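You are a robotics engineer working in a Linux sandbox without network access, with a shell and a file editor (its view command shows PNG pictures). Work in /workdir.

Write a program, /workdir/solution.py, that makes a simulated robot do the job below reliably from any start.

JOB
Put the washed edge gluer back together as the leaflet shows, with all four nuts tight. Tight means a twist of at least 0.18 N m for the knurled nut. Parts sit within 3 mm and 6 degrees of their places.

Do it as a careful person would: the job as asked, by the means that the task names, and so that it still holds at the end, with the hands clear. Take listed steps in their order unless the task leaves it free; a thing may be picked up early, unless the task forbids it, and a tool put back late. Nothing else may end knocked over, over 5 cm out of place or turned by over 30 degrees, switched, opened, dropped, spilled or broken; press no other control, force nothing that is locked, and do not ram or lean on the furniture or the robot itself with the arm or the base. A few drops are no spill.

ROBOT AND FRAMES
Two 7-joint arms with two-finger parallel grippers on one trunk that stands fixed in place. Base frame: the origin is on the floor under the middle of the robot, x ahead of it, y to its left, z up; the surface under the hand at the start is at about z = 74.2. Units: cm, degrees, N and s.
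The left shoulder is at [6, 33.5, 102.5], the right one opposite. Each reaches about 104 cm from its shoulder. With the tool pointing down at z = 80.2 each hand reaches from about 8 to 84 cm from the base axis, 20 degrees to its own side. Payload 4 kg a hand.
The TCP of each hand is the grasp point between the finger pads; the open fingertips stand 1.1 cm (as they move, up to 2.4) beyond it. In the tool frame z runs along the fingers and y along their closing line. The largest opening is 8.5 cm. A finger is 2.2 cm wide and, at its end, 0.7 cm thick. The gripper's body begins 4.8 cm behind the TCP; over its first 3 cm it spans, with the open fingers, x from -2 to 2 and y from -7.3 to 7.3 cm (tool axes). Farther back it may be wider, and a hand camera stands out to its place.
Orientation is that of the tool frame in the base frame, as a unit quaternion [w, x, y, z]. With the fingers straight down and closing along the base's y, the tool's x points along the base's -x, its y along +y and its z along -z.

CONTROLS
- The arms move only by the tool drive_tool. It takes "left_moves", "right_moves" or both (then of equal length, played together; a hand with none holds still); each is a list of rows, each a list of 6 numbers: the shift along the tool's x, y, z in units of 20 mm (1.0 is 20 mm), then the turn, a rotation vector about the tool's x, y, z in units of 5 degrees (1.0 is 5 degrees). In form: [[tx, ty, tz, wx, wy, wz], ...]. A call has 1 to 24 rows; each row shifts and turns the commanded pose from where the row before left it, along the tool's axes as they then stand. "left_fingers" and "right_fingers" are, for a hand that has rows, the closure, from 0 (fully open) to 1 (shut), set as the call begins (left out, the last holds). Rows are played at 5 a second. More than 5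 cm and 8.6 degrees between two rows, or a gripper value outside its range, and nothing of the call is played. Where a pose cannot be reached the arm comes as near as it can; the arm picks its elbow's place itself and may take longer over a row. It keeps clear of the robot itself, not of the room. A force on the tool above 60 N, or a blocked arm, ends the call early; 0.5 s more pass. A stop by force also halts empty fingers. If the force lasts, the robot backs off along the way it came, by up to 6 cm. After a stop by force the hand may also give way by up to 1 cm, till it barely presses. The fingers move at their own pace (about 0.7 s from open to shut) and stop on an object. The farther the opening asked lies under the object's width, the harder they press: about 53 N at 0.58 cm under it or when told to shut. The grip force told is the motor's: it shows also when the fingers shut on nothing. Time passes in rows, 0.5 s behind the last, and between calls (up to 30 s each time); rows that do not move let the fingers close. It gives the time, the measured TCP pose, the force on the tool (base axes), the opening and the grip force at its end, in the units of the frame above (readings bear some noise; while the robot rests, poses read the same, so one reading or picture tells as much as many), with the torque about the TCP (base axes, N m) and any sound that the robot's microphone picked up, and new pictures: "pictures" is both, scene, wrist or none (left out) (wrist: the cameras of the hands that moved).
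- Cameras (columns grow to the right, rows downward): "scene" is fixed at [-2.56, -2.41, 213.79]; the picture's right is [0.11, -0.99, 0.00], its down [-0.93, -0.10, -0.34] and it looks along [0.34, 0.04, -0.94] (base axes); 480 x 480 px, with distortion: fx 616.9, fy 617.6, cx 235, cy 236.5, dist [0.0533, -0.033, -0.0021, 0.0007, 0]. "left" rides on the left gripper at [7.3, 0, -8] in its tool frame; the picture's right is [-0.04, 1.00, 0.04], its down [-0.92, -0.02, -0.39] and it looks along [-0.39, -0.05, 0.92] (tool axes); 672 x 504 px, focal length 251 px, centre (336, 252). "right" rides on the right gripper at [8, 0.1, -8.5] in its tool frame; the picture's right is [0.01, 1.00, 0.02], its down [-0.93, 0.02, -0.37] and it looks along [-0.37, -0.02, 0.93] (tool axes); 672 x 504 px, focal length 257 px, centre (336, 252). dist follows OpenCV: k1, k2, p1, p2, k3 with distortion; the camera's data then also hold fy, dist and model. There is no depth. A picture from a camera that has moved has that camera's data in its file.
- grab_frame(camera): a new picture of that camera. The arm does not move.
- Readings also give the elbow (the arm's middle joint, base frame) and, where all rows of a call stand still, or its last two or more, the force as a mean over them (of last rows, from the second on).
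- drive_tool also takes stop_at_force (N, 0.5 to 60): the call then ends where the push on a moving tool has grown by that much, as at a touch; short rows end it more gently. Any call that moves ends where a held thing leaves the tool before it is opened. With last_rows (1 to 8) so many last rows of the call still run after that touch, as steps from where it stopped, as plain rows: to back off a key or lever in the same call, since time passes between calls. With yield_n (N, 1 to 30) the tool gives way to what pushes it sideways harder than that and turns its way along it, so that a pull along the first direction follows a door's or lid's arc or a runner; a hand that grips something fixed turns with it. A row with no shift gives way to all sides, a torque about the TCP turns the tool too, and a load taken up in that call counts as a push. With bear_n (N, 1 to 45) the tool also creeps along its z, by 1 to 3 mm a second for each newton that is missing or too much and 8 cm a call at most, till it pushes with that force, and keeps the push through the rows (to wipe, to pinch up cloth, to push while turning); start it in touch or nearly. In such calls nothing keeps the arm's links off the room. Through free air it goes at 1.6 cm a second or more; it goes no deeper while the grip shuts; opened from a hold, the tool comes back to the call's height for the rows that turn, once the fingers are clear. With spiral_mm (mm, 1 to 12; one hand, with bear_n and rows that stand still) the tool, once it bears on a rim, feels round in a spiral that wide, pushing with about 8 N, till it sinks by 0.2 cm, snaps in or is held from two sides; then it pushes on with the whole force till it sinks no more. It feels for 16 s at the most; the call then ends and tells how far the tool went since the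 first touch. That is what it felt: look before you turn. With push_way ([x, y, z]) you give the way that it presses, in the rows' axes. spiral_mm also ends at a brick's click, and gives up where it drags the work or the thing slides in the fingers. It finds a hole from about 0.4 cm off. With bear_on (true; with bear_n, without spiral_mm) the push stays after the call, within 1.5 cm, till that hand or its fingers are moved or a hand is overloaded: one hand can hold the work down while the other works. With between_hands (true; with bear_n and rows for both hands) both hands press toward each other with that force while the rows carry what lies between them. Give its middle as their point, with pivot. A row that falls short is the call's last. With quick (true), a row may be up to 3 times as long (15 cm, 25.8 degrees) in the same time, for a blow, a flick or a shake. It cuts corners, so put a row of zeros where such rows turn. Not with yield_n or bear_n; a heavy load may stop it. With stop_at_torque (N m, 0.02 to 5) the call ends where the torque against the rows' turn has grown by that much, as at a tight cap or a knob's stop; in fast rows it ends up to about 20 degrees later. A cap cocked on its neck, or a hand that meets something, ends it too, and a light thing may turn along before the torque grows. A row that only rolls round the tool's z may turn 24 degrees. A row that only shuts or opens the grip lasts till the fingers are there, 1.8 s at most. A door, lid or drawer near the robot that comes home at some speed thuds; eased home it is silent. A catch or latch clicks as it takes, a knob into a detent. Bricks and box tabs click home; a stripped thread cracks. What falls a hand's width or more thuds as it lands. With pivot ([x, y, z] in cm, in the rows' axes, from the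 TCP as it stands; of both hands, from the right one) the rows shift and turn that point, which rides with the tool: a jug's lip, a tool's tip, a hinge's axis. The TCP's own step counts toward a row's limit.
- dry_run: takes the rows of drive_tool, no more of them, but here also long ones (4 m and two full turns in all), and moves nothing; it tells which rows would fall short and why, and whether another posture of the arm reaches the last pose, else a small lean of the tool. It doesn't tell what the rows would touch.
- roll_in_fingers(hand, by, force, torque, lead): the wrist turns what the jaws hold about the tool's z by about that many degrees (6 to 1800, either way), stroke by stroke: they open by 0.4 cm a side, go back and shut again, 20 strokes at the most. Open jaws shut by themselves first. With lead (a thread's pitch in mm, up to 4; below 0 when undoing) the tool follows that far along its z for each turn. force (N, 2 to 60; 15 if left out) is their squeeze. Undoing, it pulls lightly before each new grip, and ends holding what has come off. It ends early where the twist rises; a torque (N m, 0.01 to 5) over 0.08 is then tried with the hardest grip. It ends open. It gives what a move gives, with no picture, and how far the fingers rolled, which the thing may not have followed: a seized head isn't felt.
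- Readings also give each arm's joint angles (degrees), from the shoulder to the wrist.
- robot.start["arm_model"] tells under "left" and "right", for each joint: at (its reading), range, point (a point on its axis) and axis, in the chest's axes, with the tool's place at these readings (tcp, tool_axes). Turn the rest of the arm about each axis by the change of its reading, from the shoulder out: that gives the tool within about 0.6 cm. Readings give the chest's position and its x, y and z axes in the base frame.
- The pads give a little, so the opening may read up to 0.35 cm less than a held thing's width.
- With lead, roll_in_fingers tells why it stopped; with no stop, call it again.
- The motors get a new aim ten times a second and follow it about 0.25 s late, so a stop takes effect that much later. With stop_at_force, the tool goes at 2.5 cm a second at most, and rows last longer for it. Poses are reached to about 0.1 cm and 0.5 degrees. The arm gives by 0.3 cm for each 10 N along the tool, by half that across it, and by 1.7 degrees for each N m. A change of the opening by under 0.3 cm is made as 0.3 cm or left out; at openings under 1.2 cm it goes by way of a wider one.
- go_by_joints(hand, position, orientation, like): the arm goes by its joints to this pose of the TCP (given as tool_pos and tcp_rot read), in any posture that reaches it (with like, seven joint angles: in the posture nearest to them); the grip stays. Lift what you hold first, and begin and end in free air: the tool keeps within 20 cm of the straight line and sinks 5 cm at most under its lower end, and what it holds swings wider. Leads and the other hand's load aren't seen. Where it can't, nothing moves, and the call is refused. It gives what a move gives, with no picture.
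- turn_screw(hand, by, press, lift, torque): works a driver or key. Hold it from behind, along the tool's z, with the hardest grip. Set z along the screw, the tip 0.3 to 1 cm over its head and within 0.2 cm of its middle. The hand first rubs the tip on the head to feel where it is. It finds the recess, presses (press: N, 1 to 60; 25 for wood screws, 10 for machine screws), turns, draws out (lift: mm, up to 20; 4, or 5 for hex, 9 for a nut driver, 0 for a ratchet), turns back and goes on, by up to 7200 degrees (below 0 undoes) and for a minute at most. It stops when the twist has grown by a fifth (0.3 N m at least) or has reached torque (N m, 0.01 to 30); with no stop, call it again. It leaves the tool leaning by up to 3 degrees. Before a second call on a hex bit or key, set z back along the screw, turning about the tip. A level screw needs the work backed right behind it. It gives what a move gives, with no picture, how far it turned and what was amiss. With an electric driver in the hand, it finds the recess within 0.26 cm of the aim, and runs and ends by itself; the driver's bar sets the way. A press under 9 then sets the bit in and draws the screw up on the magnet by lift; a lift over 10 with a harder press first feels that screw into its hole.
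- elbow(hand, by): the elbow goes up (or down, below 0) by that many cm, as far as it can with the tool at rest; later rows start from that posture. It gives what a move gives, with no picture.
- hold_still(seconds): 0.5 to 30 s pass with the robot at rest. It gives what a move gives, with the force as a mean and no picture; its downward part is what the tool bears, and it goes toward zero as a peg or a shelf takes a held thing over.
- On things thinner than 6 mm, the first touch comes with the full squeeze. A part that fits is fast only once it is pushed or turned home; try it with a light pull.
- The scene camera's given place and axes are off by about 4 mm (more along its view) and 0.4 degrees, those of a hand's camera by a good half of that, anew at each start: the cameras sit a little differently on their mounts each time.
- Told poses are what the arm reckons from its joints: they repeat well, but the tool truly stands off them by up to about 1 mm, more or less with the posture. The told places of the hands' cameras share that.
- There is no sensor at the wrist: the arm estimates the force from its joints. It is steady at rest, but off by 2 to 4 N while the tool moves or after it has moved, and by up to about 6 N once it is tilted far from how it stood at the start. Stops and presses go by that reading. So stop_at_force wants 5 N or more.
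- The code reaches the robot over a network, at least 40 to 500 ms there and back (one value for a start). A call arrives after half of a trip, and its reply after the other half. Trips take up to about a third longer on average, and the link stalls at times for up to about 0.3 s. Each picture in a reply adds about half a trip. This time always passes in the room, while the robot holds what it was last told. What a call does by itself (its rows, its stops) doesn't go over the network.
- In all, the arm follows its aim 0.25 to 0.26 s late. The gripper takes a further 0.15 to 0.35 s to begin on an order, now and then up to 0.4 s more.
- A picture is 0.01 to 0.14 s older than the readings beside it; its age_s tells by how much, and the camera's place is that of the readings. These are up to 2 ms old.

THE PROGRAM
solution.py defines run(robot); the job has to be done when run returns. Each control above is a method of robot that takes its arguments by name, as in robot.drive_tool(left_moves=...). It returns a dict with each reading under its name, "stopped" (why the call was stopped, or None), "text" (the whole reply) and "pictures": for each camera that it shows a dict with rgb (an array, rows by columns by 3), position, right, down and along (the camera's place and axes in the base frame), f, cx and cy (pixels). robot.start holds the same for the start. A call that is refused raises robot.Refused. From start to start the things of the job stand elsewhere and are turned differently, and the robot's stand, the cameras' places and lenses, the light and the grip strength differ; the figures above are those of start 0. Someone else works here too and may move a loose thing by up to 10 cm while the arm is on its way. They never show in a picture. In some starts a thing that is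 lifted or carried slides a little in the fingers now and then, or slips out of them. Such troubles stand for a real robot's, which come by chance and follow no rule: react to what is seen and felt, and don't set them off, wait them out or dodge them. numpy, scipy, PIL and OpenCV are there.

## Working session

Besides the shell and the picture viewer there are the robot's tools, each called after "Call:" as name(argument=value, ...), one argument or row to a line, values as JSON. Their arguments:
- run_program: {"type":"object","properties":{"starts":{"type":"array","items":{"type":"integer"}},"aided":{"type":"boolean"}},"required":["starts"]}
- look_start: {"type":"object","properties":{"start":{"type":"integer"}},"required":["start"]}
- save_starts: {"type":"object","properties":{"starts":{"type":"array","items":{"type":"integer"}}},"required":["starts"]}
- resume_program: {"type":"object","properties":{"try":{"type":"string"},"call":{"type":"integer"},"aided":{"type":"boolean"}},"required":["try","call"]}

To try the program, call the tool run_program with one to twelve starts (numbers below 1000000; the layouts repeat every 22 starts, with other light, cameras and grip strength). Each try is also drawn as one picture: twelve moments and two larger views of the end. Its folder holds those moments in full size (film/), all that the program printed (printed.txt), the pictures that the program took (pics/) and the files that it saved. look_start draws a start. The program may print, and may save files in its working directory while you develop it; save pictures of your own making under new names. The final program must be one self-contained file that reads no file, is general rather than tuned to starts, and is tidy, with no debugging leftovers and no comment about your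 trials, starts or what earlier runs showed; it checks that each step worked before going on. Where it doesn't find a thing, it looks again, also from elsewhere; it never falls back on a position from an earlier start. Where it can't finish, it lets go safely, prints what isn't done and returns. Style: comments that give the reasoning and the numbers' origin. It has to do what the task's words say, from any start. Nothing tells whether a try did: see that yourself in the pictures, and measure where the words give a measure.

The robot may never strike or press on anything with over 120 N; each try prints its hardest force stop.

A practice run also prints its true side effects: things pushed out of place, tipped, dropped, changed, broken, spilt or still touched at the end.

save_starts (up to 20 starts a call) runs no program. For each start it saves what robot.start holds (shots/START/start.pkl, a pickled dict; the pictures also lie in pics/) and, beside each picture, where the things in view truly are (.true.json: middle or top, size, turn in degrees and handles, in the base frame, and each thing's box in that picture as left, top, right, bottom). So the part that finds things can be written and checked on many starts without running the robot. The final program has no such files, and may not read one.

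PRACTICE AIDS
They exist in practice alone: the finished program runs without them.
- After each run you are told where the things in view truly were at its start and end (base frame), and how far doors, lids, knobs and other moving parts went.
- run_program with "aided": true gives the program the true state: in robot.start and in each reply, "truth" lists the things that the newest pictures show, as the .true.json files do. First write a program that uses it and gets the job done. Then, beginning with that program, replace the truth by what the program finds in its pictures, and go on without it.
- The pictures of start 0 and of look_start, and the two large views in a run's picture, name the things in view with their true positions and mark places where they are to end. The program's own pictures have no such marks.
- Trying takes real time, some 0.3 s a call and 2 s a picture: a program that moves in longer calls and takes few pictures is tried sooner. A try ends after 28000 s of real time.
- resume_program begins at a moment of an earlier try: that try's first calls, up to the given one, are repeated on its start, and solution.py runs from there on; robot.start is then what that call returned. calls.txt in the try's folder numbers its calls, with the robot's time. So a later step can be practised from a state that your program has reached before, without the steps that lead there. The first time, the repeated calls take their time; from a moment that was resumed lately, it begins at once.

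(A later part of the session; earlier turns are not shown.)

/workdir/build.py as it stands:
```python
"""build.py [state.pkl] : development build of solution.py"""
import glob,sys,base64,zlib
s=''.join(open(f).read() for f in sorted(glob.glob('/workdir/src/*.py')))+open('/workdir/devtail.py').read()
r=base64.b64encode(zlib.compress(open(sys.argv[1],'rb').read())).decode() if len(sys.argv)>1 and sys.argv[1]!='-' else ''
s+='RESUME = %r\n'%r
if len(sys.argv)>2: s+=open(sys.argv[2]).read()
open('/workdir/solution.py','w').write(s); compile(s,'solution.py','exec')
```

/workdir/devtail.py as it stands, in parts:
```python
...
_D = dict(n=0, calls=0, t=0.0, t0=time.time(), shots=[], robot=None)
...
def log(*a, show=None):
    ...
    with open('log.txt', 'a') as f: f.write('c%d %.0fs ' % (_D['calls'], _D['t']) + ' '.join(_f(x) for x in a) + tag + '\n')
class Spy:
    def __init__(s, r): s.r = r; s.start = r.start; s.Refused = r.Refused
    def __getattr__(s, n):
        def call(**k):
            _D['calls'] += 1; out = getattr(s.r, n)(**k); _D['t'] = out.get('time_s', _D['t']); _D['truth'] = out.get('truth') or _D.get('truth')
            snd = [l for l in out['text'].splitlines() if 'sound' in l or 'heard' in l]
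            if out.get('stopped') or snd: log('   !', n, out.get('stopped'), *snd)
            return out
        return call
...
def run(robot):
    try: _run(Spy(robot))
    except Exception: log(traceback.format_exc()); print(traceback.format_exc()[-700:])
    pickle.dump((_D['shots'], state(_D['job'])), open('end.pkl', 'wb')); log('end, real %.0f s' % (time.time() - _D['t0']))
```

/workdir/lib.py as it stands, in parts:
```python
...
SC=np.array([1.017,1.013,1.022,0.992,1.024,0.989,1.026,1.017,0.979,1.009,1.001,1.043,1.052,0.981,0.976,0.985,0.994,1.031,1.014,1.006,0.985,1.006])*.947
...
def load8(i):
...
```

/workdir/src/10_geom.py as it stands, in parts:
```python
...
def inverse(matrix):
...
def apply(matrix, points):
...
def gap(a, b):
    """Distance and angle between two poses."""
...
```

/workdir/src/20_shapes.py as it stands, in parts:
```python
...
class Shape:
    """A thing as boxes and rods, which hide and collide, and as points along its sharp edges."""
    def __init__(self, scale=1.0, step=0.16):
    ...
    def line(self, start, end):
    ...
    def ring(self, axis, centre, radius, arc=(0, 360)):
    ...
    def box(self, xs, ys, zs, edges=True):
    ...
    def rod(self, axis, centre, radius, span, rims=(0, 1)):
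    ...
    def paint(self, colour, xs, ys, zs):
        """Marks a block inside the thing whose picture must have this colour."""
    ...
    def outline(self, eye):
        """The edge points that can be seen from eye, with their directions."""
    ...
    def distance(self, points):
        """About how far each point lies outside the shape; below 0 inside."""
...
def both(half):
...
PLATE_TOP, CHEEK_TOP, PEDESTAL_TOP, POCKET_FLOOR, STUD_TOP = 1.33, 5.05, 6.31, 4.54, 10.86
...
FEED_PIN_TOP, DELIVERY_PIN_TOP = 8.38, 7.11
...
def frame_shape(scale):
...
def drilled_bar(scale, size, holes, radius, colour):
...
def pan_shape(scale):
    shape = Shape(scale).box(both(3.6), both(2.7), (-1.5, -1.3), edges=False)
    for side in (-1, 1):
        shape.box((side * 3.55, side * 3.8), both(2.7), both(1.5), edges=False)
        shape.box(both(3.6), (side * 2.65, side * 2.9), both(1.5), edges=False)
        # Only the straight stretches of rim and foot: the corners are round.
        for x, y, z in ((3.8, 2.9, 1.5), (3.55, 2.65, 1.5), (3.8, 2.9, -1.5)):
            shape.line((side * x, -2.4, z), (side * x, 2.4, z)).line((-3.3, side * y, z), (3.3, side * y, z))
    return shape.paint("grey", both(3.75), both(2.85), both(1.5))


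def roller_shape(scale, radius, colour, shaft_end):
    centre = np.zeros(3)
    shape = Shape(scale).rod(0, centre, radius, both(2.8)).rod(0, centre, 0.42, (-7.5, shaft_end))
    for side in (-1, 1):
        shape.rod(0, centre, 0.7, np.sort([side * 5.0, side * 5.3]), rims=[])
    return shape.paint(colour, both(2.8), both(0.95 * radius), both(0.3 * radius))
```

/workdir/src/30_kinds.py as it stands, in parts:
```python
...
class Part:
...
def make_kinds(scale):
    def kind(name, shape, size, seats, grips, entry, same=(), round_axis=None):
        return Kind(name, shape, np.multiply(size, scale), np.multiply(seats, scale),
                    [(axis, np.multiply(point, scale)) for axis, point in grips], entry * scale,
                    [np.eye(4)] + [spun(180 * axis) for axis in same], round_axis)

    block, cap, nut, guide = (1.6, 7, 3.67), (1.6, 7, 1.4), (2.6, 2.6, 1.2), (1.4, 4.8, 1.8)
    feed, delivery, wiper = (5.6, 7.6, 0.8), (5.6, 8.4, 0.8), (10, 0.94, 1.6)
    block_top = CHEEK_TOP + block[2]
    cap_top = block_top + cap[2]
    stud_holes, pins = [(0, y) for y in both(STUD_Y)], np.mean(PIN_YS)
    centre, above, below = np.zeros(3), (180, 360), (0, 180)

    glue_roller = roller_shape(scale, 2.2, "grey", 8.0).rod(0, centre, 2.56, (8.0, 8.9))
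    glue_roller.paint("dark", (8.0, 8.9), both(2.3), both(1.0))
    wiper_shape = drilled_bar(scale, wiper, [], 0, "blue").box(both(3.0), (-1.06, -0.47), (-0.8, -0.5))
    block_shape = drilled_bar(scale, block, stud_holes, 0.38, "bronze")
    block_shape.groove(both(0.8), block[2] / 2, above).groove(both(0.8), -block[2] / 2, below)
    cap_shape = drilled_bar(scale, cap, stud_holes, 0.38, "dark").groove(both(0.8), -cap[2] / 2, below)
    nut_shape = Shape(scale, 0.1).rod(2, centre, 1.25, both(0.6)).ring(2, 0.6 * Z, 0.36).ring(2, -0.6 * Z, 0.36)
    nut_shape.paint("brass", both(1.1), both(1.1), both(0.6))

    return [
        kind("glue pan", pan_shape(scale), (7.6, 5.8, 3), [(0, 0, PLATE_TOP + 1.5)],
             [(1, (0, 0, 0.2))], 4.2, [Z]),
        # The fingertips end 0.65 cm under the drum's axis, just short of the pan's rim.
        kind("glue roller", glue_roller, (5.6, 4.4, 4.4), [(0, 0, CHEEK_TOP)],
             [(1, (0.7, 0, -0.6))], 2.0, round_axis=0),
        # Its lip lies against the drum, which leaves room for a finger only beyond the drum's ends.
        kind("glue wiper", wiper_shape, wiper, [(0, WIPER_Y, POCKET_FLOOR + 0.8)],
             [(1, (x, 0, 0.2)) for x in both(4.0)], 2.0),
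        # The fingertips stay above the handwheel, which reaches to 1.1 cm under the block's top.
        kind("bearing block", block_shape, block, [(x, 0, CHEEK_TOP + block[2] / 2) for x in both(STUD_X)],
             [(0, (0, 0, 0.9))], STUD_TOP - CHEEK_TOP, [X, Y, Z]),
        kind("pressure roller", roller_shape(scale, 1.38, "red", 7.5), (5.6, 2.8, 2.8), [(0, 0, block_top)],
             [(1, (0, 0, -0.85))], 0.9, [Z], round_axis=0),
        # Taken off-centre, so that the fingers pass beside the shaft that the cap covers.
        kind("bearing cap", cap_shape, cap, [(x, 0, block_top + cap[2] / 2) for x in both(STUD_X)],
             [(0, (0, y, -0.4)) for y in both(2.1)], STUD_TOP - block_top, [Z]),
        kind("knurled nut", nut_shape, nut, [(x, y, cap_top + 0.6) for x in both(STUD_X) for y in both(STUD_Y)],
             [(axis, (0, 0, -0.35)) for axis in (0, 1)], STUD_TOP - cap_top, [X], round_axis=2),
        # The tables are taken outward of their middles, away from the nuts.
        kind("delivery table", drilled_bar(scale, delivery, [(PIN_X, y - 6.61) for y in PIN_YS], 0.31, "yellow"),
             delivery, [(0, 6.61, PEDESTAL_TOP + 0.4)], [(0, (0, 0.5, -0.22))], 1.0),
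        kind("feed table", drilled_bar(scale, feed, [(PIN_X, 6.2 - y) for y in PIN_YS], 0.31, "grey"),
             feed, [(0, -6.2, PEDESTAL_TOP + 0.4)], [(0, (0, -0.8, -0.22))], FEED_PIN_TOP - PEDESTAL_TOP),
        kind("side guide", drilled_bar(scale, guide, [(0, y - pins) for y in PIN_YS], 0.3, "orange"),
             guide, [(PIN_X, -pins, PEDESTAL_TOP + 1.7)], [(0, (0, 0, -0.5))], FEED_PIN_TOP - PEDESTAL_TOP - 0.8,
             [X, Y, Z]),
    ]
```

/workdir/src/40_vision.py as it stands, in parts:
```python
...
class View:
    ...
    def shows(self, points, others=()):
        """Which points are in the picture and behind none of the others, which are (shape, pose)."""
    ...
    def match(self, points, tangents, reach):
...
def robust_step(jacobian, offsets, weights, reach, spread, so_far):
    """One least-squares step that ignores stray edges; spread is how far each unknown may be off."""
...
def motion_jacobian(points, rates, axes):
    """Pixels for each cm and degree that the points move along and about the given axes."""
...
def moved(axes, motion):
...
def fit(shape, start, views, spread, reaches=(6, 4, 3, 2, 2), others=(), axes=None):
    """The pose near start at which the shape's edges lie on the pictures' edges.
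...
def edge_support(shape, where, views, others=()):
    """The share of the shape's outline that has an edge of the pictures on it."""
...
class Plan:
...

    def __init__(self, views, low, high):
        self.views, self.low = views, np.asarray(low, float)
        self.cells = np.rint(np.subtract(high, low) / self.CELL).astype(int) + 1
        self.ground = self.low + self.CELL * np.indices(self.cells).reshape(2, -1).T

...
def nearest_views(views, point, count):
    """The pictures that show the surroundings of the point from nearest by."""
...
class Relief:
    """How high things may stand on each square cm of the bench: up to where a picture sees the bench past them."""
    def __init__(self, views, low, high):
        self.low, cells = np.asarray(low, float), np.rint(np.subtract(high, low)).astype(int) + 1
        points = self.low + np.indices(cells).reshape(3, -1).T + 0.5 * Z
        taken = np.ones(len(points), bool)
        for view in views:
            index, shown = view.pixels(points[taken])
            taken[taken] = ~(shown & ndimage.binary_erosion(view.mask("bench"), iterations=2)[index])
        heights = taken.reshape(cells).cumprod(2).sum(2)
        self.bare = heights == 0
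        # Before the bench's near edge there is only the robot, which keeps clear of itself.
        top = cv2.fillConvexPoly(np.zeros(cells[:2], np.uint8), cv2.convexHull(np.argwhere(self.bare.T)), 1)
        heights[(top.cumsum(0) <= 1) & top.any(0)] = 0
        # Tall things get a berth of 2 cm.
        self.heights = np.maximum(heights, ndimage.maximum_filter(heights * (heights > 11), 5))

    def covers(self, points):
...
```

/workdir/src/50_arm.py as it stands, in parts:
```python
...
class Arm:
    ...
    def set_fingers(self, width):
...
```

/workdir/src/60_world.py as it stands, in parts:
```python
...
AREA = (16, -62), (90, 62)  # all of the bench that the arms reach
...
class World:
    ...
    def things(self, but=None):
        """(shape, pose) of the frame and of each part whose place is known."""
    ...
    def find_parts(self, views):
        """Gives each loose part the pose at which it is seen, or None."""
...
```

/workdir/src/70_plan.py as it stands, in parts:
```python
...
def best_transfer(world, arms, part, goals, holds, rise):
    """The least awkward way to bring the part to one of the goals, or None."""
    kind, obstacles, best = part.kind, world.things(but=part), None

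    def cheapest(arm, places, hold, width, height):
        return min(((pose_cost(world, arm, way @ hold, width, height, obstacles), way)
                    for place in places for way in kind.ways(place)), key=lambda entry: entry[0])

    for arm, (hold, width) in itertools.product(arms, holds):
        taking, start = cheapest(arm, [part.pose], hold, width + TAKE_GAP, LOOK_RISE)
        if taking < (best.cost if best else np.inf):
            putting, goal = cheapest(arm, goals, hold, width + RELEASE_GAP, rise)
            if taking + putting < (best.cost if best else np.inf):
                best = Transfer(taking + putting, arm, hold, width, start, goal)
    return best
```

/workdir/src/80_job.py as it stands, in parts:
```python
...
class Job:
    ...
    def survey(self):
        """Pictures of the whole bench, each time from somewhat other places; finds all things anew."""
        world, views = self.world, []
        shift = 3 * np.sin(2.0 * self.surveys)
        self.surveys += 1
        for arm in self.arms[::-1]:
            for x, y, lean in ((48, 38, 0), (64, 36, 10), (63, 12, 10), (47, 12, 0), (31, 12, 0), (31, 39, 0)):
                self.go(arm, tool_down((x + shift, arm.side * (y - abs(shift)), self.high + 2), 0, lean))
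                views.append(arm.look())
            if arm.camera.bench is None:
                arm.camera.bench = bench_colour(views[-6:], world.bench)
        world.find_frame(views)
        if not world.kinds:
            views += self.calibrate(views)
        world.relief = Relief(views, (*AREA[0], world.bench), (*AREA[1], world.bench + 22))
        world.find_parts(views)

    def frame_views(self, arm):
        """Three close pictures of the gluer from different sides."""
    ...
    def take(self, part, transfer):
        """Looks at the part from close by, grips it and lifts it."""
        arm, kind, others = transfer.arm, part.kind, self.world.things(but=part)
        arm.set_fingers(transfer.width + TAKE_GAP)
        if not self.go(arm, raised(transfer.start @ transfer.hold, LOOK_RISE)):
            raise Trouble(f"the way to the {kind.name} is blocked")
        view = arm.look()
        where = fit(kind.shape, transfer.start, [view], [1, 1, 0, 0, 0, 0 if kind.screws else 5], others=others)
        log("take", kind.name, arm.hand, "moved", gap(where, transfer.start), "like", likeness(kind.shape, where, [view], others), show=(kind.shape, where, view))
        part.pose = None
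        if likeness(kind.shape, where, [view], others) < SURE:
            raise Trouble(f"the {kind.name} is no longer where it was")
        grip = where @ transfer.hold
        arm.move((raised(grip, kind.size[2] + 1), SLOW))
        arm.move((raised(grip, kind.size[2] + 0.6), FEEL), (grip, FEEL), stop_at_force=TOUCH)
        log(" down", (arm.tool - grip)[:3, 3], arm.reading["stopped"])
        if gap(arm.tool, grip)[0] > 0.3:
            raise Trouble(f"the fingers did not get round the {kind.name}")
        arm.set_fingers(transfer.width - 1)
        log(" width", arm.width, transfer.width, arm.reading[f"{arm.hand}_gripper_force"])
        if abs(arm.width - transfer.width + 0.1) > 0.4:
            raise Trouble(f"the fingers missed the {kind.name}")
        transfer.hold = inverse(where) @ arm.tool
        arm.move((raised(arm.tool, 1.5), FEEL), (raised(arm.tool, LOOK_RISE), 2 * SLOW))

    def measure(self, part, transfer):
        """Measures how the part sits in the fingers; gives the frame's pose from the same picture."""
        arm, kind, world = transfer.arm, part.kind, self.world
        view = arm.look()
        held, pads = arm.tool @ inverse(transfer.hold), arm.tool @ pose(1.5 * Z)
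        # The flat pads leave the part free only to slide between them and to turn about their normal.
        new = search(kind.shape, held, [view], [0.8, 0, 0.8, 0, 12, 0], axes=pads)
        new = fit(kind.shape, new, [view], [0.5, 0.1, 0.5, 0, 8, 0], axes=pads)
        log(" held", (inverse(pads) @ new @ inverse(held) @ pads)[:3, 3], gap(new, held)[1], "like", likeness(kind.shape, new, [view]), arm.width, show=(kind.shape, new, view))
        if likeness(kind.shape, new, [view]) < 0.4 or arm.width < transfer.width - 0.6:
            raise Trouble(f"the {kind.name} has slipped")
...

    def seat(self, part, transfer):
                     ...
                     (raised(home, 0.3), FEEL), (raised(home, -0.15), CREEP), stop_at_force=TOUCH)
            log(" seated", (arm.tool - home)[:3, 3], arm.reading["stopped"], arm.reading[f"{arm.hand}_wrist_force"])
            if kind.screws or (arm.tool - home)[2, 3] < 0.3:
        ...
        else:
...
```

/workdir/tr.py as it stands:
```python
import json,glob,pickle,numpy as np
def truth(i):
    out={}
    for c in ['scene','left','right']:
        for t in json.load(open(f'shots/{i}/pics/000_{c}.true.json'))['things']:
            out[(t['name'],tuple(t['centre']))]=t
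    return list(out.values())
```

View /workdir/v/c.png

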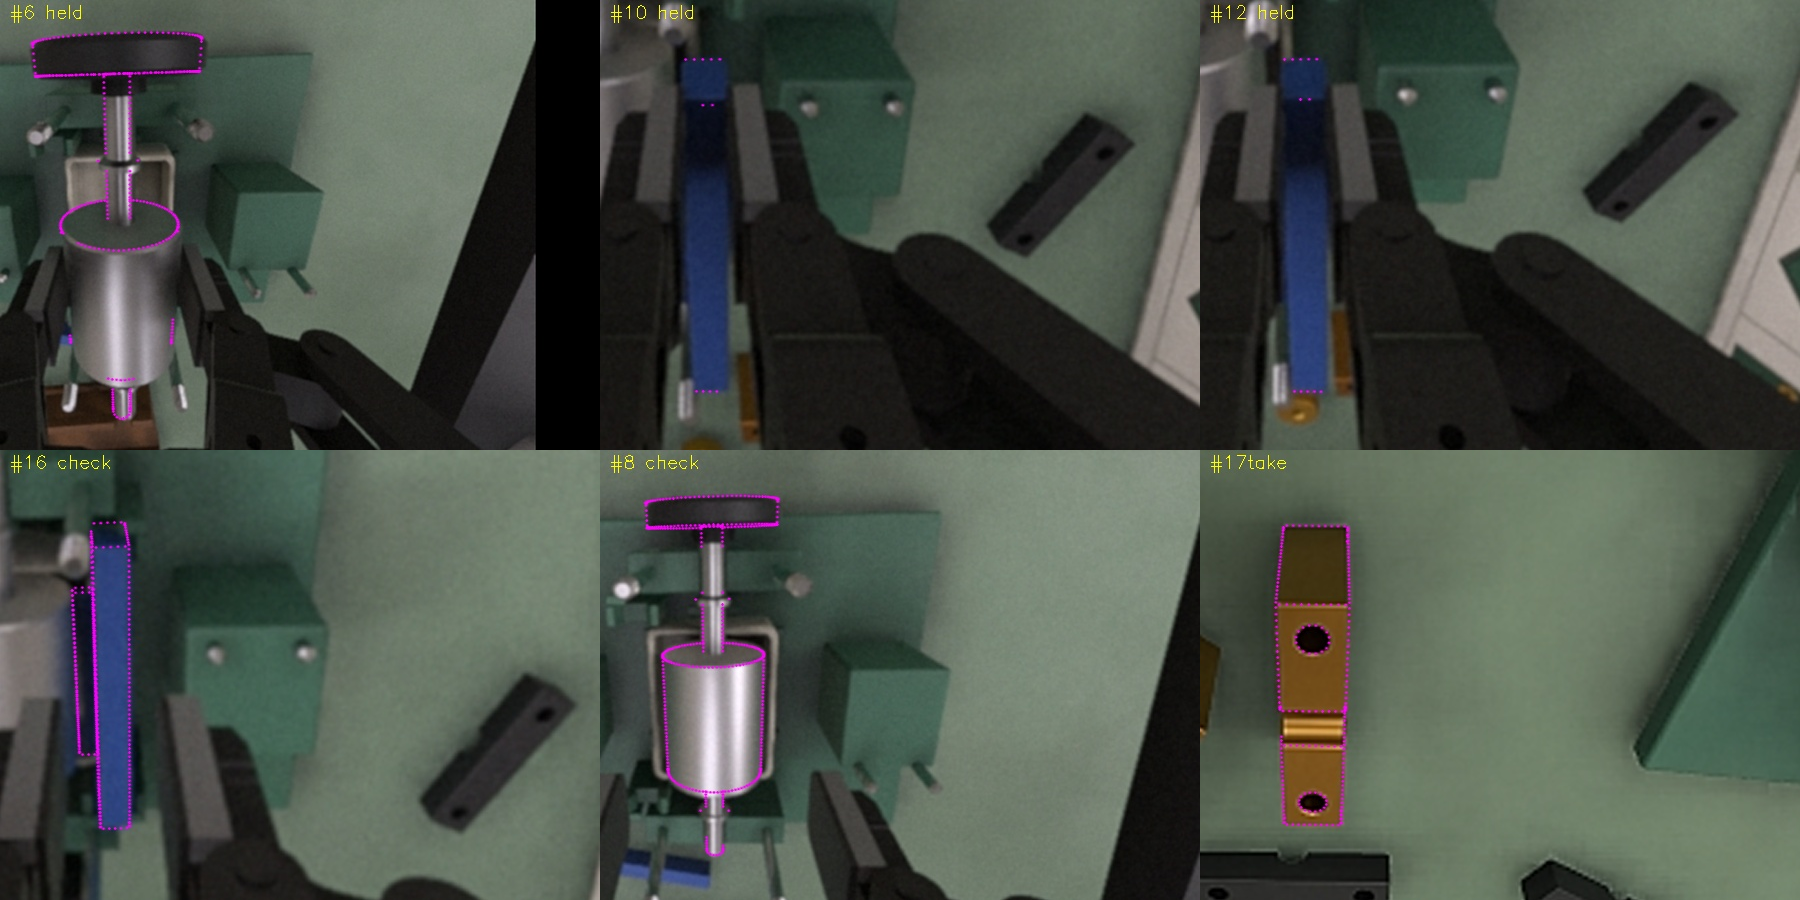

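```bash
cd /workdir && cat > t14.py <<'E'
from lib import *
cal=pickle.load(open('cal.pkl','rb')); _,fits=pickle.load(open('tones.pkl','rb'))
c0=np.zeros(3)
def wiper(s,p): return Shape(s).box(both(p[0]),both(p[1]),both(p[2])).box(both(p[3]),(-p[4],-p[1]),(-p[6],-p[5]))
def rol(s,p,end):
    sh=Shape(s).rod(0,c0,p[0],both(p[1])).rod(0,c0,p[2],(-p[3],end))
    for d in (-1,1): sh.rod(0,c0,p[4],np.sort([d*p[5],d*p[6]]))
    return sh
def nut(s,p): return Shape(s,.1).rod(2,c0,p[0],both(p[1])).ring(2,p[1]*Z,p[2])
def pan(s,p):
    shape = Shape(s).box(both(3.6), both(2.7), (-1.5, -1.3), edges=False)
    for side in (-1, 1):
        shape.box((side * p[2], side * p[0]), both(2.7), both(p[4]), edges=False)
        shape.box(both(3.6), (side * p[3], side * p[1]), both(p[4]), edges=False)
        for x, y, z in ((p[0], p[1], p[4]), (p[2], p[3], p[4]), (p[0], p[1], -p[4])):
            shape.line((side * x, -2.4, z), (side * x, 2.4, z)).line((-3.3, side * y, z), (3.3, side * y, z))
    return shape
def bar(s,p): return drilled_bar(s,p[:3],[(p[3],p[4]),(p[3],p[5])],p[6],'x')
M={'glue wiper':(wiper,[5,.49,.8,3,1.06,.5,.8]),'pressure roller':(lambda s,p:rol(s,p,p[3]),[1.38,2.8,.46,7.5,.7,5.1,5.3]),
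 'glue roller':(lambda s,p:rol(s,p,p[10]).rod(0,c0,p[7],(p[8],p[9])).rod(0,c0,p[11],(p[10],p[8])),[2.2,2.8,.46,7.5,.7,5.1,5.3,2.56,8.1,8.9,7.5,.9]),
 'knurled nut':(nut,[1.27,.6,.36]),'glue pan':(pan,[3.8,2.9,3.55,2.65,1.5]),'bearing block':(bar,[1.6,7,3.67,0,-2.6,2.6,.38]),'bearing cap':(bar,[1.6,7,1.4,0,-2.6,2.6,.38]),
 'delivery table':(bar,[5.6,8.4,.8,-1.9,-.3,2.2,.31]),'feed table':(bar,[5.6,7.6,.8,-1.9,-.11,-2.61,.31]),'side guide':(bar,[1.4,4.8,1.8,0,-1.25,1.25,.3])}
R={}
for i in map(int,sys.argv[1:]):
    C,V=load8(i)
    for h in C: C[h].correction=cal[i,h][2]
    s=(cal[i,'left'][1]+cal[i,'right'][1])/2; others=[(frame_shape(s),cal[i,'left'][0])]
    for n,(f,p0) in M.items():
        for j,T in fits[n]:
            if j!=i: continue
            h='left' if T[1,3]>0 else 'right'; nv=nearest_views(V[h],T[:3,3],6); p=np.array(p0,float)+1e-3
            for reach in (2,2,2):
                sh=f(s,p); rows=[]
                for v in nv:
                    e=apply(inverse(T),v.eye); P,Tn=sh.outline(e); W=apply(T,P); ok=v.shows(W,others)
                    if ok.sum()<5: continue
                    rates,off,w=v.match(W[ok],Tn[ok]@T[:3,:3].T,reach); J=[]
                    for k in range(len(p)):
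                        q=p.copy(); q[k]+=1e-7; P2=f(s,q).outline(e)[0]
                        J.append((rates*(apply(T,P2)-W)[ok]).sum(1)/1e-7 if len(P2)==len(P) else 0*off)
                    rows.append((np.c_[motion_jacobian(W[ok],rates,T),np.array(J).T],off,w))
                st=robust_step(*map(np.concatenate,zip(*rows)),reach,np.r_[1,1,1,0,3*('roller' in n),3*('nut' not in n),[.03]*len(p)],0)
                T=moved(T,st)@T; p+=st[6:]
            R.setdefault(n,[]).append(np.r_[p,(T[2,3]-cal[i,h][0][2,3])/s])
pickle.dump(R,open('dim%s.pkl'%sys.argv[1],'wb'))
E
(python t14.py 0 1 2 3 4 & python t14.py 5 6 7 8 9 10; wait); python - <<'E'
import pickle,numpy as np
np.set_printoptions(suppress=True,linewidth=200)
A,B=[pickle.load(open(f'/workdir/dim{i}.pkl','rb')) for i in (0,5)]
for n in A: d=np.array(A[n]+B[n]); print(n,np.median(d,0).round(2),'+-',(np.median(np.abs(d-np.median(d,0)),0)*100).round().astype(int))
E
python - <<'E'
import sys; sys.path.insert(0,'/workdir'); import os; os.chdir('/workdir')
from lib import *
S={}
for i in range(22):
    for t in truth(i): S.setdefault(t['name'],[]).append(np.array(t['size'])/SC[i])
for n in S: print(n,np.mean(S[n],0).round(2),len(S[n]))
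E
```

```text
glue wiper [4.98 0.48 0.75 3.01 1.07 0.59 0.76 0.78] +- [1 0 1 1 2 3 3 4]
pressure roller [1.36 2.93 0.37 7.49 0.7  5.12 5.29 1.38] +- [1 2 5 1 1 3 2 3]
glue roller [2.2  2.96 0.33 7.49 0.72 5.13 5.27 2.52 8.13 8.92 7.48 0.88 2.29] +- [1 1 8 1 3 4 2 4 4 3 1 1 5]
knurled nut [1.25 0.46 0.29 0.66] +- [1 1 1 3]
glue pan [3.82 2.91 3.5  2.61 1.37 1.54] +- [1 2 1 2 2 2]
bearing block [ 1.57  6.97  3.61 -0.   -2.61  2.61  0.33  1.78] +- [1 1 2 0 0 0 1 2]
bearing cap [ 1.57  6.98  1.3   0.01 -2.6   2.6   0.34  0.64] +- [1 1 2 1 1 0 1 4]
delivery table [ 5.63  8.4   0.72 -1.89 -0.31  2.2   0.26  0.36] +- [2 2 2 1 0 0 1 3]
feed table [ 5.62  7.6   0.73 -1.9  -0.1  -2.61  0.26  0.31] +- [2 1 1 1 1 0 1 3]
side guide [ 1.41  4.79  1.73  0.   -1.25  1.25  0.26  0.86] +- [1 1 1 0 0 0 1 3]
gluer frame [17.   21.   10.85] 22
glue pan [7.6  5.8  3.01] 22
glue roller [16.49  5.21  5.21] 22
pressure roller [14.99  2.8   2.8 ] 22
bearing block [1.6  7.   3.67] 44
bearing cap [1.6  7.   1.39] 44
glue wiper [10.    1.55  1.6 ] 22
feed table [5.59 7.6  0.81] 22
delivery table [5.59 8.4  0.81] 22
side guide [1.39 4.8  1.8 ] 22
knurled nut [2.59 2.59 1.2 ] 88
```

```bash
cd /workdir && python - <<'E'
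def sub(p,*pairs):
    p='/workdir/src/'+p; s=open(p).read()
    for a,b in pairs:
        assert s.count(a)==1,(a,s.count(a)); s=s.replace(a,b)
    open(p,'w').write(s)
open('/workdir/ed.py','w').write('''def sub(p,*pairs):
    p='/workdir/'+(p if '/' in p or not p[0].isdigit() else 'src/'+p); s=open(p).read()
    for a,b in pairs:
        assert s.count(a)==1,(a,s.count(a)); s=s.replace(a,b)
    open(p,'w').write(s)
''')
sub('20_shapes.py',
 ('side * 3.55, side * 3.8','side * 3.5, side * 3.8'),('side * 2.65, side * 2.9','side * 2.6, side * 2.9'),
 ('((3.8, 2.9, 1.5), (3.55, 2.65, 1.5), (3.8, 2.9, -1.5))','((3.81, 2.91, 1.43), (3.5, 2.6, 1.43), (3.8, 2.9, -1.37))'),
 ('both(2.7), both(1.5), edges','both(2.7), (-1.5, 1.43), edges'),('side * 2.9), both(1.5), edges','side * 2.9), (-1.5, 1.43), edges'),
 ('radius, both(2.8)).rod(0, centre, 0.42, (-7.5, shaft_end))','radius, both(2.96)).rod(0, centre, 0.45, both(7.5))'),
 ('def roller_shape(scale, radius, colour, shaft_end):','def roller_shape(scale, radius, colour):'),
 ('side * 5.0, side * 5.3]), rims=[])','side * 5.12, side * 5.28]))'))
sub('30_kinds.py',
 ('roller_shape(scale, 2.2, "grey", 8.0).rod(0, centre, 2.56, (8.0, 8.9))','roller_shape(scale, 2.2, "grey").rod(0, centre, 0.88, (7.5, 8.1)).rod(0, centre, 2.54, (8.1, 8.94))'),
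 ('paint("dark", (8.0, 8.9)','paint("dark", (8.1, 9.0)'),('roller_shape(scale, 1.38, "red", 7.5), (5.6, 2.8, 2.8)','roller_shape(scale, 1.38, "red"), (6, 2.8, 2.8)'),
 ('(5.6, 4.4, 4.4)','(6, 4.4, 4.4)'),('(10, 0.94, 1.6)','(10, 0.96, 1.6)'),('(-1.06, -0.47), (-0.8, -0.5)','(-1.07, -0.48), (-0.8, -0.6)'),
 ('block, stud_holes, 0.38','block, stud_holes, 0.34'),('cap, stud_holes, 0.38','cap, stud_holes, 0.34'),
 ('1.25, both(0.6)).ring(2, 0.6 * Z, 0.36).ring(2, -0.6 * Z, 0.36)','1.26, both(0.5)).ring(2, 0.55 * Z, 0.3).ring(2, -0.55 * Z, 0.3)'),
 ('0.31, "yellow"','0.27, "yellow"'),('0.31, "grey"','0.27, "grey"'),('0.3, "orange"','0.27, "orange"'),
 ('# The fingertips stay above the handwheel, which reaches to 1.1 cm under the block\'s top.','# Taken by its sides, the fingertips have to stay above the handwheel, 1.1 cm under the block\'s top.'),
 ('[(0, (0, 0, 0.9))]','[(1, (0, 0, -0.45)), (0, (0, 0, 0.85))]'),
 ('# Taken off-centre, so that the fingers pass beside the shaft that the cap covers.','# Taken by its sides, the fingers have to pass beside the shaft that the cap covers.'),
 ('[(0, (0, y, -0.4)) for y in both(2.1)]','[(1, (0, 0, -0.48)), *((0, (0, y, -0.48)) for y in both(2.1))]'),
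 ('[(axis, (0, 0, -0.35)) for axis in (0, 1)]','[(1, (0, 0, -0.38))]'),
 ('[(0, (0, 0, -0.5))], FEED_PIN_TOP - PEDESTAL_TOP - 0.8,\n             [X, Y, Z])','[(axis, (0, 0, -0.6)) for axis in (1, 0)],\n             FEED_PIN_TOP - PEDESTAL_TOP - 0.8, [X, Y, Z])'),
)
sub('40_vision.py',('''    def __init__(self, views, low, high):
        self.low, cells''','''    def __init__(self, views, low, high, known):
        self.low, cells'''),
('''        # Tall things get''','''        # Known things, given as (shape, pose), are kept clear of by their exact shapes instead.
        for shape, where in known:
            beside = shape.distance(apply(inverse(where), points[::cells[2]] * (X + Y) + where[2, 3] * Z)) < 1
            heights[beside.reshape(cells[:2])] = 0
        # Tall things get'''))
sub('70_plan.py',('''        if taking < (best''','''        # The camera sees little of a part that sits between close fingers, or behind them.
        taking += 15 * (width < 2) + 15 * max(-inverse(hold)[0, 3] - 1, 0)
        if taking < (best'''))
sub('80_job.py',('''        world.relief = Relief(views, (*AREA[0], world.bench), (*AREA[1], world.bench + 22))
        world.find_parts(views)
''','''        world.find_parts(views)
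        world.relief = Relief(views, (*AREA[0], world.bench), (*AREA[1], world.bench + 22), world.things())
'''),
('''        new = fit(kind.shape, new, [view], [0.5, 0.1, 0.5, 0, 8, 0], axes=pads)
''','''        new = fit(kind.shape, new, [view], [0.2, 0.05, 0.2, 0.3, 3, 0.5], axes=pads)
        kept = fit(kind.shape, held, [view], [0.04, 0.04, 0.02, 0.2, 0.4, 0.4], axes=pads)
        log(" wide", (inverse(pads) @ new @ inverse(held) @ pads)[:3, 3], gap(new, held)[1], edge_support(kind.shape, new, [view]), "kept", edge_support(kind.shape, kept, [view]), "vs truth", versus(kind, kept))
        if edge_support(kind.shape, new, [view]) < edge_support(kind.shape, kept, [view]) + 0.08:
            new = kept
'''),('arm.set_fingers(transfer.width - 1)','arm.set_fingers(0)'),
('(arm.tool - home)[:3, 3], arm.reading["stopped"], arm.reading[f"{arm.hand}_wrist_force"]','(arm.tool - home)[:3, 3], arm.reading[f"{arm.hand}_wrist_force"]'))
sub('devtail.py',("out.get('stopped'), *snd)","str(out.get('stopped'))[:110], *snd)"),('class Spy:','''def versus(kind, T):
    c = apply(T, np.array({'glue roller': (.75, 0, 0), 'glue wiper': (0, -.295, 0)}.get(kind.name, (0, 0, 0))) * kind.shape.scale)
    d = [c - t['centre'] for t in _D.get('truth') or [] if t['name'] == kind.name]
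    return min(d, key=np.linalg.norm) if d else ''
class Spy:'''))
E
python build.py
```

```text
Traceback (most recent call last):
  File "<stdin>", line 57, in <module>
  File "<stdin>", line 2, in sub
FileNotFoundError: [Errno 2] No such file or directory: '/workdir/src/devtail.py'
```

Call:
run_program(
  starts=[0,4,8],
  aided=true,
)

```text
start 0: the program ran to its end; ended at 159 s after 55 calls; force stops 0; side effects: gluer pan is still touched; picture: runs/010_start0/film.png
truly, at the start (base frame, cm): gluer frame middle [44.3, 2.7, 79.5], turned -94.0 degrees; glue pan middle [28.1, 6.7, 75.7], turned 82.0 degrees; glue roller middle [63.3, 32.2, 76.5], turned 91.0 degrees; pressure roller middle [36.9, 40.6, 75.6], turned 22.0 degrees; bearing block middle [53.2, -20.8, 76.0], turned -126.0 degrees; bearing cap middle [61.5, -4.8, 74.9], turned -31.0 degrees; bearing block middle [50.7, -15.7, 76.0], turned 92.0 degrees; bearing cap middle [60.0, -16.2, 74.9], turned -178.0 degrees; glue wiper middle [50.3, 14.0, 75.0], turned 165.0 degrees; feed table middle [45.8, -34.7, 74.6], turned -178.0 degrees; delivery table middle [33.1, -21.8, 74.6], turned 120.0 degrees; side guide middle [38.0, -11.8, 75.1], turned 94.0 degrees; knurled nut middle [54.8, -27.1, 74.8], turned 93.0 degrees; knurled nut middle [25.8, -9.5, 74.8], turned 59.0 degrees; knurled nut middle [28.6, 34.0, 74.8], turned -7.0 degrees; knurled nut middle [44.8, -22.7, 74.8], turned -150.0 degrees
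truly, at the end (base frame, cm): gluer frame middle [44.3, 2.7, 79.5], turned -94.0 degrees; glue pan middle [44.4, 2.6, 84.0], turned 86.0 degrees; glue roller middle [63.3, 32.2, 76.5], turned 91.0 degrees; bearing block middle [53.2, -20.8, 76.0], turned -126.0 degrees; bearing cap middle [61.5, -4.8, 74.9], turned -31.0 degrees; bearing block middle [50.7, -15.7, 76.0], turned 92.0 degrees; bearing cap middle [60.0, -16.2, 74.9], turned -178.0 degrees; glue wiper middle [50.3, 14.0, 75.0], turned 165.0 degrees; feed table middle [45.8, -34.7, 74.6], turned -178.0 degrees; delivery table middle [33.1, -21.8, 74.6], turned 120.0 degrees; side guide middle [38.0, -11.8, 75.1], turned 94.0 degrees; knurled nut middle [54.8, -27.1, 74.8], turned 93.0 degrees; knurled nut middle [25.8, -9.5, 74.8], turned 59.0 degrees; knurled nut middle [28.6, 34.0, 74.8], turned -7.0 degrees; knurled nut middle [44.8, -22.7, 74.8], turned -150.0 degrees; roller rest middle [49.2, 25.5, 76.0], turned -86.0 degrees
assemble
    self.seat(part, transfer)
    ~~~~~~~~~^^^^^^^^^^^^^^^^
  File "solution.py", line 1090, in seat
    home = self.measure(part, transfer) @ seat @ transfer.hold
           ~~~~~~~~~~~~^^^^^^^^^^^^^^^^
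  File "solution.py", line 1071, in measure
    log(" wide", (inverse(pads) @ new @ inverse(held) @ pads)[:3, 3], gap(new, held)[1], edge_support(kind.shape, new, [view]), "kept", edge_support(kind.shape, kept, [view]), "vs truth", versus(kind, kept))
                                                                                                                                                                                            ^^^^^^
NameError: name 'versus' is not defined

start 4: the program ran to its end; ended at 169 s after 55 calls; force stops 0; side effects: gluer pan is still touched; picture: runs/010_start4/film.png
truly, at the start (base frame, cm): gluer frame middle [51.7, -1.9, 79.2], turned -86.0 degrees; glue pan middle [35.9, 13.8, 75.4], turned -152.0 degrees; glue roller middle [49.6, 20.2, 77.1], turned -95.0 degrees; pressure roller middle [64.7, 23.0, 75.3], turned 57.0 degrees; bearing block middle [69.5, -10.7, 75.7], turned 44.0 degrees; bearing cap middle [50.8, -19.8, 74.6], turned 33.0 degrees; bearing block middle [79.0, -32.3, 75.7], turned -1.0 degrees; bearing cap middle [70.7, -42.3, 74.6], turned 53.0 degrees; glue wiper middle [39.8, 26.0, 74.7], turned 92.0 degrees; feed table middle [34.4, -1.4, 74.3], turned -11.0 degrees; delivery table middle [37.8, -21.1, 74.3], turned 159.0 degrees; side guide middle [43.6, -26.5, 74.8], turned -170.0 degrees; knurled nut middle [58.1, -22.8, 74.5], turned 129.0 degrees; knurled nut middle [47.3, -38.6, 74.5], turned 75.0 degrees; knurled nut middle [43.4, 36.2, 74.5], turned 95.0 degrees; knurled nut middle [52.5, -33.1, 74.5], turned 100.0 degrees
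truly, at the end (base frame, cm): gluer frame middle [51.7, -1.9, 79.2], turned -86.0 degrees; glue pan middle [51.7, -1.9, 83.8], turned 94.0 degrees; glue roller middle [49.6, 20.2, 77.1], turned -95.0 degrees; pressure roller middle [64.7, 23.0, 75.3], turned 57.0 degrees; bearing block middle [69.5, -10.7, 75.7], turned 44.0 degrees; bearing cap middle [50.8, -19.8, 74.6], turned 33.0 degrees; bearing block middle [79.0, -32.3, 75.7], turned -1.0 degrees; bearing cap middle [70.7, -42.3, 74.6], turned 53.0 degrees; feed table middle [34.4, -1.4, 74.3], turned -11.0 degrees; delivery table middle [37.8, -21.1, 74.3], turned 159.0 degrees; side guide middle [43.6, -26.5, 74.8], turned -170.0 degrees; knurled nut middle [58.1, -22.8, 74.5], turned 129.0 degrees; knurled nut middle [47.3, -38.6, 74.5], turned 75.0 degrees; knurled nut middle [52.5, -33.1, 74.5], turned 100.0 degrees; roller rest middle [53.3, 20.6, 75.7], turned -95.0 degrees; leaflet middle [86.8, -0.6, 87.0], turned -94.0 degrees
assemble
    self.seat(part, transfer)
    ~~~~~~~~~^^^^^^^^^^^^^^^^
  File "solution.py", line 1090, in seat
    home = self.measure(part, transfer) @ seat @ transfer.hold
           ~~~~~~~~~~~~^^^^^^^^^^^^^^^^
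  File "solution.py", line 1071, in measure
    log(" wide", (inverse(pads) @ new @ inverse(held) @ pads)[:3, 3], gap(new, held)[1], edge_support(kind.shape, new, [view]), "kept", edge_support(kind.shape, kept, [view]), "vs truth", versus(kind, kept))
                                                                                                                                                                                            ^^^^^^
NameError: name 'versus' is not defined

start 8: the program ran to its end; ended at 160 s after 55 calls; force stops 0; side effects: gluer pan is still touched; picture: runs/010_start8/film.png
truly, at the start (base frame, cm): gluer frame middle [58.6, 3.3, 78.8], turned -69.0 degrees; glue pan middle [41.6, 1.2, 75.2], turned 37.0 degrees; glue roller middle [49.2, 21.5, 76.0], turned 111.0 degrees; pressure roller middle [72.6, 25.0, 75.1], turned 91.0 degrees; bearing block middle [65.5, -15.2, 75.5], turned -147.0 degrees; bearing cap middle [37.5, 23.1, 74.4], turned -122.0 degrees; bearing block middle [73.8, -4.0, 75.5], turned 97.0 degrees; bearing cap middle [55.7, -31.1, 74.4], turned -170.0 degrees; glue wiper middle [56.1, -14.3, 74.5], turned -172.0 degrees; feed table middle [43.8, -14.7, 74.2], turned 44.0 degrees; delivery table middle [71.5, -27.5, 74.2], turned 26.0 degrees; side guide middle [74.8, 4.2, 74.6], turned 55.0 degrees; knurled nut middle [52.9, -22.3, 74.4], turned 38.0 degrees; knurled nut middle [40.4, 13.7, 74.4], turned -27.0 degrees; knurled nut middle [39.6, -6.4, 74.4], turned 63.0 degrees; knurled nut middle [41.6, -23.9, 74.4], turned 2.0 degrees
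truly, at the end (base frame, cm): gluer frame middle [58.6, 3.3, 78.8], turned -69.0 degrees; glue pan middle [58.4, 3.2, 83.3], turned -69.0 degrees; glue roller middle [49.2, 21.5, 76.0], turned 111.0 degrees; pressure roller middle [72.6, 25.0, 75.1], turned 91.0 degrees; bearing block middle [65.5, -15.2, 75.5], turned -147.0 degrees; bearing block middle [73.8, -4.0, 75.5], turned 97.0 degrees; bearing cap middle [55.7, -31.1, 74.4], turned -170.0 degrees; glue wiper middle [56.1, -14.3, 74.5], turned -172.0 degrees; feed table middle [43.8, -14.7, 74.2], turned 44.0 degrees; delivery table middle [71.5, -27.5, 74.2], turned 26.0 degrees; side guide middle [74.8, 4.2, 74.6], turned 55.0 degrees; knurled nut middle [52.9, -22.3, 74.4], turned 38.0 degrees; knurled nut middle [40.4, 13.7, 74.4], turned -27.0 degrees; knurled nut middle [39.6, -6.4, 74.4], turned 63.0 degrees; knurled nut middle [41.6, -23.9, 74.4], turned 2.0 degrees; roller rest middle [60.6, 22.7, 75.5], turned -84.0 degrees
assemble
    self.seat(part, transfer)
    ~~~~~~~~~^^^^^^^^^^^^^^^^
  File "solution.py", line 1090, in seat
    home = self.measure(part, transfer) @ seat @ transfer.hold
           ~~~~~~~~~~~~^^^^^^^^^^^^^^^^
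  File "solution.py", line 1071, in measure
    log(" wide", (inverse(pads) @ new @ inverse(held) @ pads)[:3, 3], gap(new, held)[1], edge_support(kind.shape, new, [view]), "kept", edge_support(kind.shape, kept, [view]), "vs truth", versus(kind, kept))
                                                                                                                                                                                            ^^^^^^
NameError: name 'versus' is not defined
```

```bash
cd /workdir && python - <<'E'
from ed import sub
sub('devtail.py',("out.get('stopped'), *snd)","str(out.get('stopped'))[:110], *snd)"),("print(traceback.format_exc()[-700:])","print(traceback.format_exc()[-120:])"),('class Spy:','''def versus(kind, T):
    c = apply(T, np.array({'glue roller': (.75, 0, 0), 'glue wiper': (0, -.295, 0)}.get(kind.name, (0, 0, 0))) * kind.shape.scale)
    d = [c - t['centre'] for t in _D.get('truth') or [] if t['name'] == kind.name]
    return min(d, key=np.linalg.norm) if d else ''
class Spy:'''))
E
cat >> build.py <<'E'
import dis,builtins,types
def undefined(s):
    g={'__name__':'builtins'}; c=compile(s,'solution.py','exec'); exec(c,g); bad=set()
    def walk(c):
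        for i in dis.get_instructions(c):
            if i.opname=='LOAD_GLOBAL' and i.argval not in g and not hasattr(builtins,i.argval): bad.add(i.argval)
        for k in c.co_consts:
            if isinstance(k,types.CodeType): walk(k)
    walk(c); return bad
print('built; undefined:',undefined(s))
E
python build.py; grep -h "plan\|width" runs/010_start*/log.txt | grep -v "log("; grep -c found runs/010_start*/log.txt;  grep -h "found.*roller" runs/010_start*/log.txt
```

```text
built; undefined: set()
c41 100s plan glue pan 4.56 left <[0.00 0.00 2.19] yaw 0.0 tilt 180.0>
c50 150s  width 5.60 5.58 51.80
c41 104s plan glue pan 4.99 left <[0.00 0.00 2.18] yaw 0.0 tilt 180.0>
c50 155s  width 5.59 5.61 57.30
c41 95s plan glue pan 5.12 left <[0.00 0.00 2.23] yaw 0.0 tilt 180.0>
c50 145s  width 5.36 5.36 55.00
runs/010_start0/log.txt:15
runs/010_start4/log.txt:15
runs/010_start8/log.txt:15
c41 100s found pressure roller 0.82 <[36.86 40.67 75.58] yaw -156.0 tilt 1.4>
c41 100s found glue roller 0.75 <[63.28 31.47 76.45] yaw 90.8 tilt 1.9>
c41 104s found pressure roller 0.87 <[64.67 22.92 75.14] yaw -123.0 tilt 0.7>
c41 104s found glue roller 0.79 <[49.67 20.90 77.16] yaw -95.6 tilt 0.2>
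c41 95s found pressure roller 0.94 <[72.63 25.03 75.09] yaw 91.1 tilt 0.1>
c41 95s found glue roller 0.77 <[49.60 20.93 75.94] yaw 112.2 tilt 2.4>
```

Call:
run_program(
  starts=[0,4,8],
  aided=true,
)

```text
start 0: the program ran to its end; ended at 243 s after 86 calls; force stops 0; side effects: gluer wiper is still touched; picture: runs/011_start0/film.png
truly, at the start (base frame, cm): gluer frame middle [44.3, 2.7, 79.5], turned -94.0 degrees; glue pan middle [28.1, 6.7, 75.7], turned 82.0 degrees; glue roller middle [63.3, 32.2, 76.5], turned 91.0 degrees; pressure roller middle [36.9, 40.6, 75.6], turned 22.0 degrees; bearing block middle [53.2, -20.8, 76.0], turned -126.0 degrees; bearing cap middle [61.5, -4.8, 74.9], turned -31.0 degrees; bearing block middle [50.7, -15.7, 76.0], turned 92.0 degrees; bearing cap middle [60.0, -16.2, 74.9], turned -178.0 degrees; glue wiper middle [50.3, 14.0, 75.0], turned 165.0 degrees; feed table middle [45.8, -34.7, 74.6], turned -178.0 degrees; delivery table middle [33.1, -21.8, 74.6], turned 120.0 degrees; side guide middle [38.0, -11.8, 75.1], turned 94.0 degrees; knurled nut middle [54.8, -27.1, 74.8], turned 93.0 degrees; knurled nut middle [25.8, -9.5, 74.8], turned 59.0 degrees; knurled nut middle [28.6, 34.0, 74.8], turned -7.0 degrees; knurled nut middle [44.8, -22.7, 74.8], turned -150.0 degrees
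truly, at the end (base frame, cm): gluer frame middle [44.3, 2.7, 79.5], turned -94.0 degrees; glue pan middle [44.2, 2.6, 77.0], turned 85.0 degrees; glue roller middle [44.2, 2.0, 79.1], turned -95.0 degrees; pressure roller middle [36.9, 40.6, 75.6], turned 22.0 degrees; bearing block middle [53.2, -20.8, 76.0], turned -126.0 degrees; bearing cap middle [61.5, -4.8, 74.9], turned -31.0 degrees; bearing block middle [50.7, -15.7, 76.0], turned 92.0 degrees; bearing cap middle [60.0, -16.2, 74.9], turned -178.0 degrees; glue wiper middle [59.0, 13.5, 75.0], turned 167.0 degrees; feed table middle [45.8, -34.7, 74.6], turned -178.0 degrees; delivery table middle [33.1, -21.8, 74.6], turned 120.0 degrees; side guide middle [38.0, -11.8, 75.1], turned 94.0 degrees; knurled nut middle [54.8, -27.1, 74.8], turned 93.0 degrees; knurled nut middle [25.8, -9.5, 74.8], turned 59.0 degrees; knurled nut middle [28.6, 34.0, 74.8], turned -7.0 degrees; roller rest middle [49.2, 25.5, 76.0], turned -86.0 degrees
uble(f"the fingers did not get round the {kind.name}")
<run_path>.Trouble: the fingers did not get round the glue wiper

start 4: the program ran to its end; ended at 1555 s after 347 calls; force stops 0; side effects: none; picture: runs/011_start4/film.png
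truly, at the start (base frame, cm): gluer frame middle [51.7, -1.9, 79.2], turned -86.0 degrees; glue pan middle [35.9, 13.8, 75.4], turned -152.0 degrees; glue roller middle [49.6, 20.2, 77.1], turned -95.0 degrees; pressure roller middle [64.7, 23.0, 75.3], turned 57.0 degrees; bearing block middle [69.5, -10.7, 75.7], turned 44.0 degrees; bearing cap middle [50.8, -19.8, 74.6], turned 33.0 degrees; bearing block middle [79.0, -32.3, 75.7], turned -1.0 degrees; bearing cap middle [70.7, -42.3, 74.6], turned 53.0 degrees; glue wiper middle [39.8, 26.0, 74.7], turned 92.0 degrees; feed table middle [34.4, -1.4, 74.3], turned -11.0 degrees; delivery table middle [37.8, -21.1, 74.3], turned 159.0 degrees; side guide middle [43.6, -26.5, 74.8], turned -170.0 degrees; knurled nut middle [58.1, -22.8, 74.5], turned 129.0 degrees; knurled nut middle [47.3, -38.6, 74.5], turned 75.0 degrees; knurled nut middle [43.4, 36.2, 74.5], turned 95.0 degrees; knurled nut middle [52.5, -33.1, 74.5], turned 100.0 degrees
truly, at the end (base frame, cm): gluer frame middle [51.7, -1.9, 79.2], turned -86.0 degrees; glue pan middle [51.7, -1.9, 76.8], turned 94.0 degrees; glue roller middle [51.7, -2.6, 78.8], turned -86.0 degrees; pressure roller middle [51.7, -1.9, 82.4], turned -86.0 degrees; bearing block middle [51.2, 4.2, 80.7], turned -86.0 degrees; bearing cap middle [51.2, 4.2, 83.1], turned 94.0 degrees; bearing block middle [52.0, -8.0, 80.7], turned 94.0 degrees; bearing cap middle [52.1, -8.0, 83.1], turned 94.0 degrees; glue wiper middle [54.7, -1.7, 79.2], turned -86.0 degrees; feed table middle [45.7, -2.3, 80.5], turned -86.0 degrees; delivery table middle [58.0, -1.4, 80.5], turned -86.0 degrees; side guide middle [44.3, -0.5, 81.8], turned -86.0 degrees; knurled nut middle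 [49.6, -8.2, 84.4], turned 129.0 degrees; knurled nut middle [48.8, 4.0, 84.4], turned 100.0 degrees; knurled nut middle [53.8, 4.3, 84.4], turned -136.0 degrees; knurled nut middle [54.6, -7.8, 84.4], turned 127.0 degrees

start 8: the program ran to its end; ended at 963 s after 243 calls; force stops 0; side effects: the hand isn't clear of gluer nut; picture: runs/011_start8/film.png
truly, at the start (base frame, cm): gluer frame middle [58.6, 3.3, 78.8], turned -69.0 degrees; glue pan middle [41.6, 1.2, 75.2], turned 37.0 degrees; glue roller middle [49.2, 21.5, 76.0], turned 111.0 degrees; pressure roller middle [72.6, 25.0, 75.1], turned 91.0 degrees; bearing block middle [65.5, -15.2, 75.5], turned -147.0 degrees; bearing cap middle [37.5, 23.1, 74.4], turned -122.0 degrees; bearing block middle [73.8, -4.0, 75.5], turned 97.0 degrees; bearing cap middle [55.7, -31.1, 74.4], turned -170.0 degrees; glue wiper middle [56.1, -14.3, 74.5], turned -172.0 degrees; feed table middle [43.8, -14.7, 74.2], turned 44.0 degrees; delivery table middle [71.5, -27.5, 74.2], turned 26.0 degrees; side guide middle [74.8, 4.2, 74.6], turned 55.0 degrees; knurled nut middle [52.9, -22.3, 74.4], turned 38.0 degrees; knurled nut middle [40.4, 13.7, 74.4], turned -27.0 degrees; knurled nut middle [39.6, -6.4, 74.4], turned 63.0 degrees; knurled nut middle [41.6, -23.9, 74.4], turned 2.0 degrees
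truly, at the end (base frame, cm): gluer frame middle [58.6, 3.3, 78.8], turned -69.0 degrees; glue pan middle [58.6, 3.2, 76.5], turned -69.0 degrees; glue roller middle [58.8, 2.7, 78.5], turned -69.0 degrees; pressure roller middle [58.6, 3.3, 81.9], turned 111.0 degrees; bearing block middle [60.7, -2.2, 80.2], turned -69.0 degrees; bearing cap middle [56.5, 8.7, 82.6], turned 111.0 degrees; bearing block middle [56.4, 8.8, 80.2], turned 111.0 degrees; bearing cap middle [60.7, -2.1, 82.6], turned -69.0 degrees; glue wiper middle [61.3, 4.3, 78.8], turned -69.0 degrees; feed table middle [43.8, -14.7, 74.2], turned 44.0 degrees; delivery table middle [71.5, -27.5, 74.2], turned 26.0 degrees; side guide middle [74.8, 4.2, 74.6], turned 55.0 degrees; knurled nut middle [52.9, -22.3, 74.4], turned 38.0 degrees; knurled nut middle [58.7, 9.6, 83.8], turned 8.0 degrees; knurled nut middle [39.6, -6.4, 74.4], turned 63.0 degrees; knurled nut middle [62.9, -1.3, 83.8], turned 26.0 degrees
ise Trouble(f"a pose is out of the {self.hand} arm's reach")
<run_path>.Trouble: a pose is out of the right arm's reach
```

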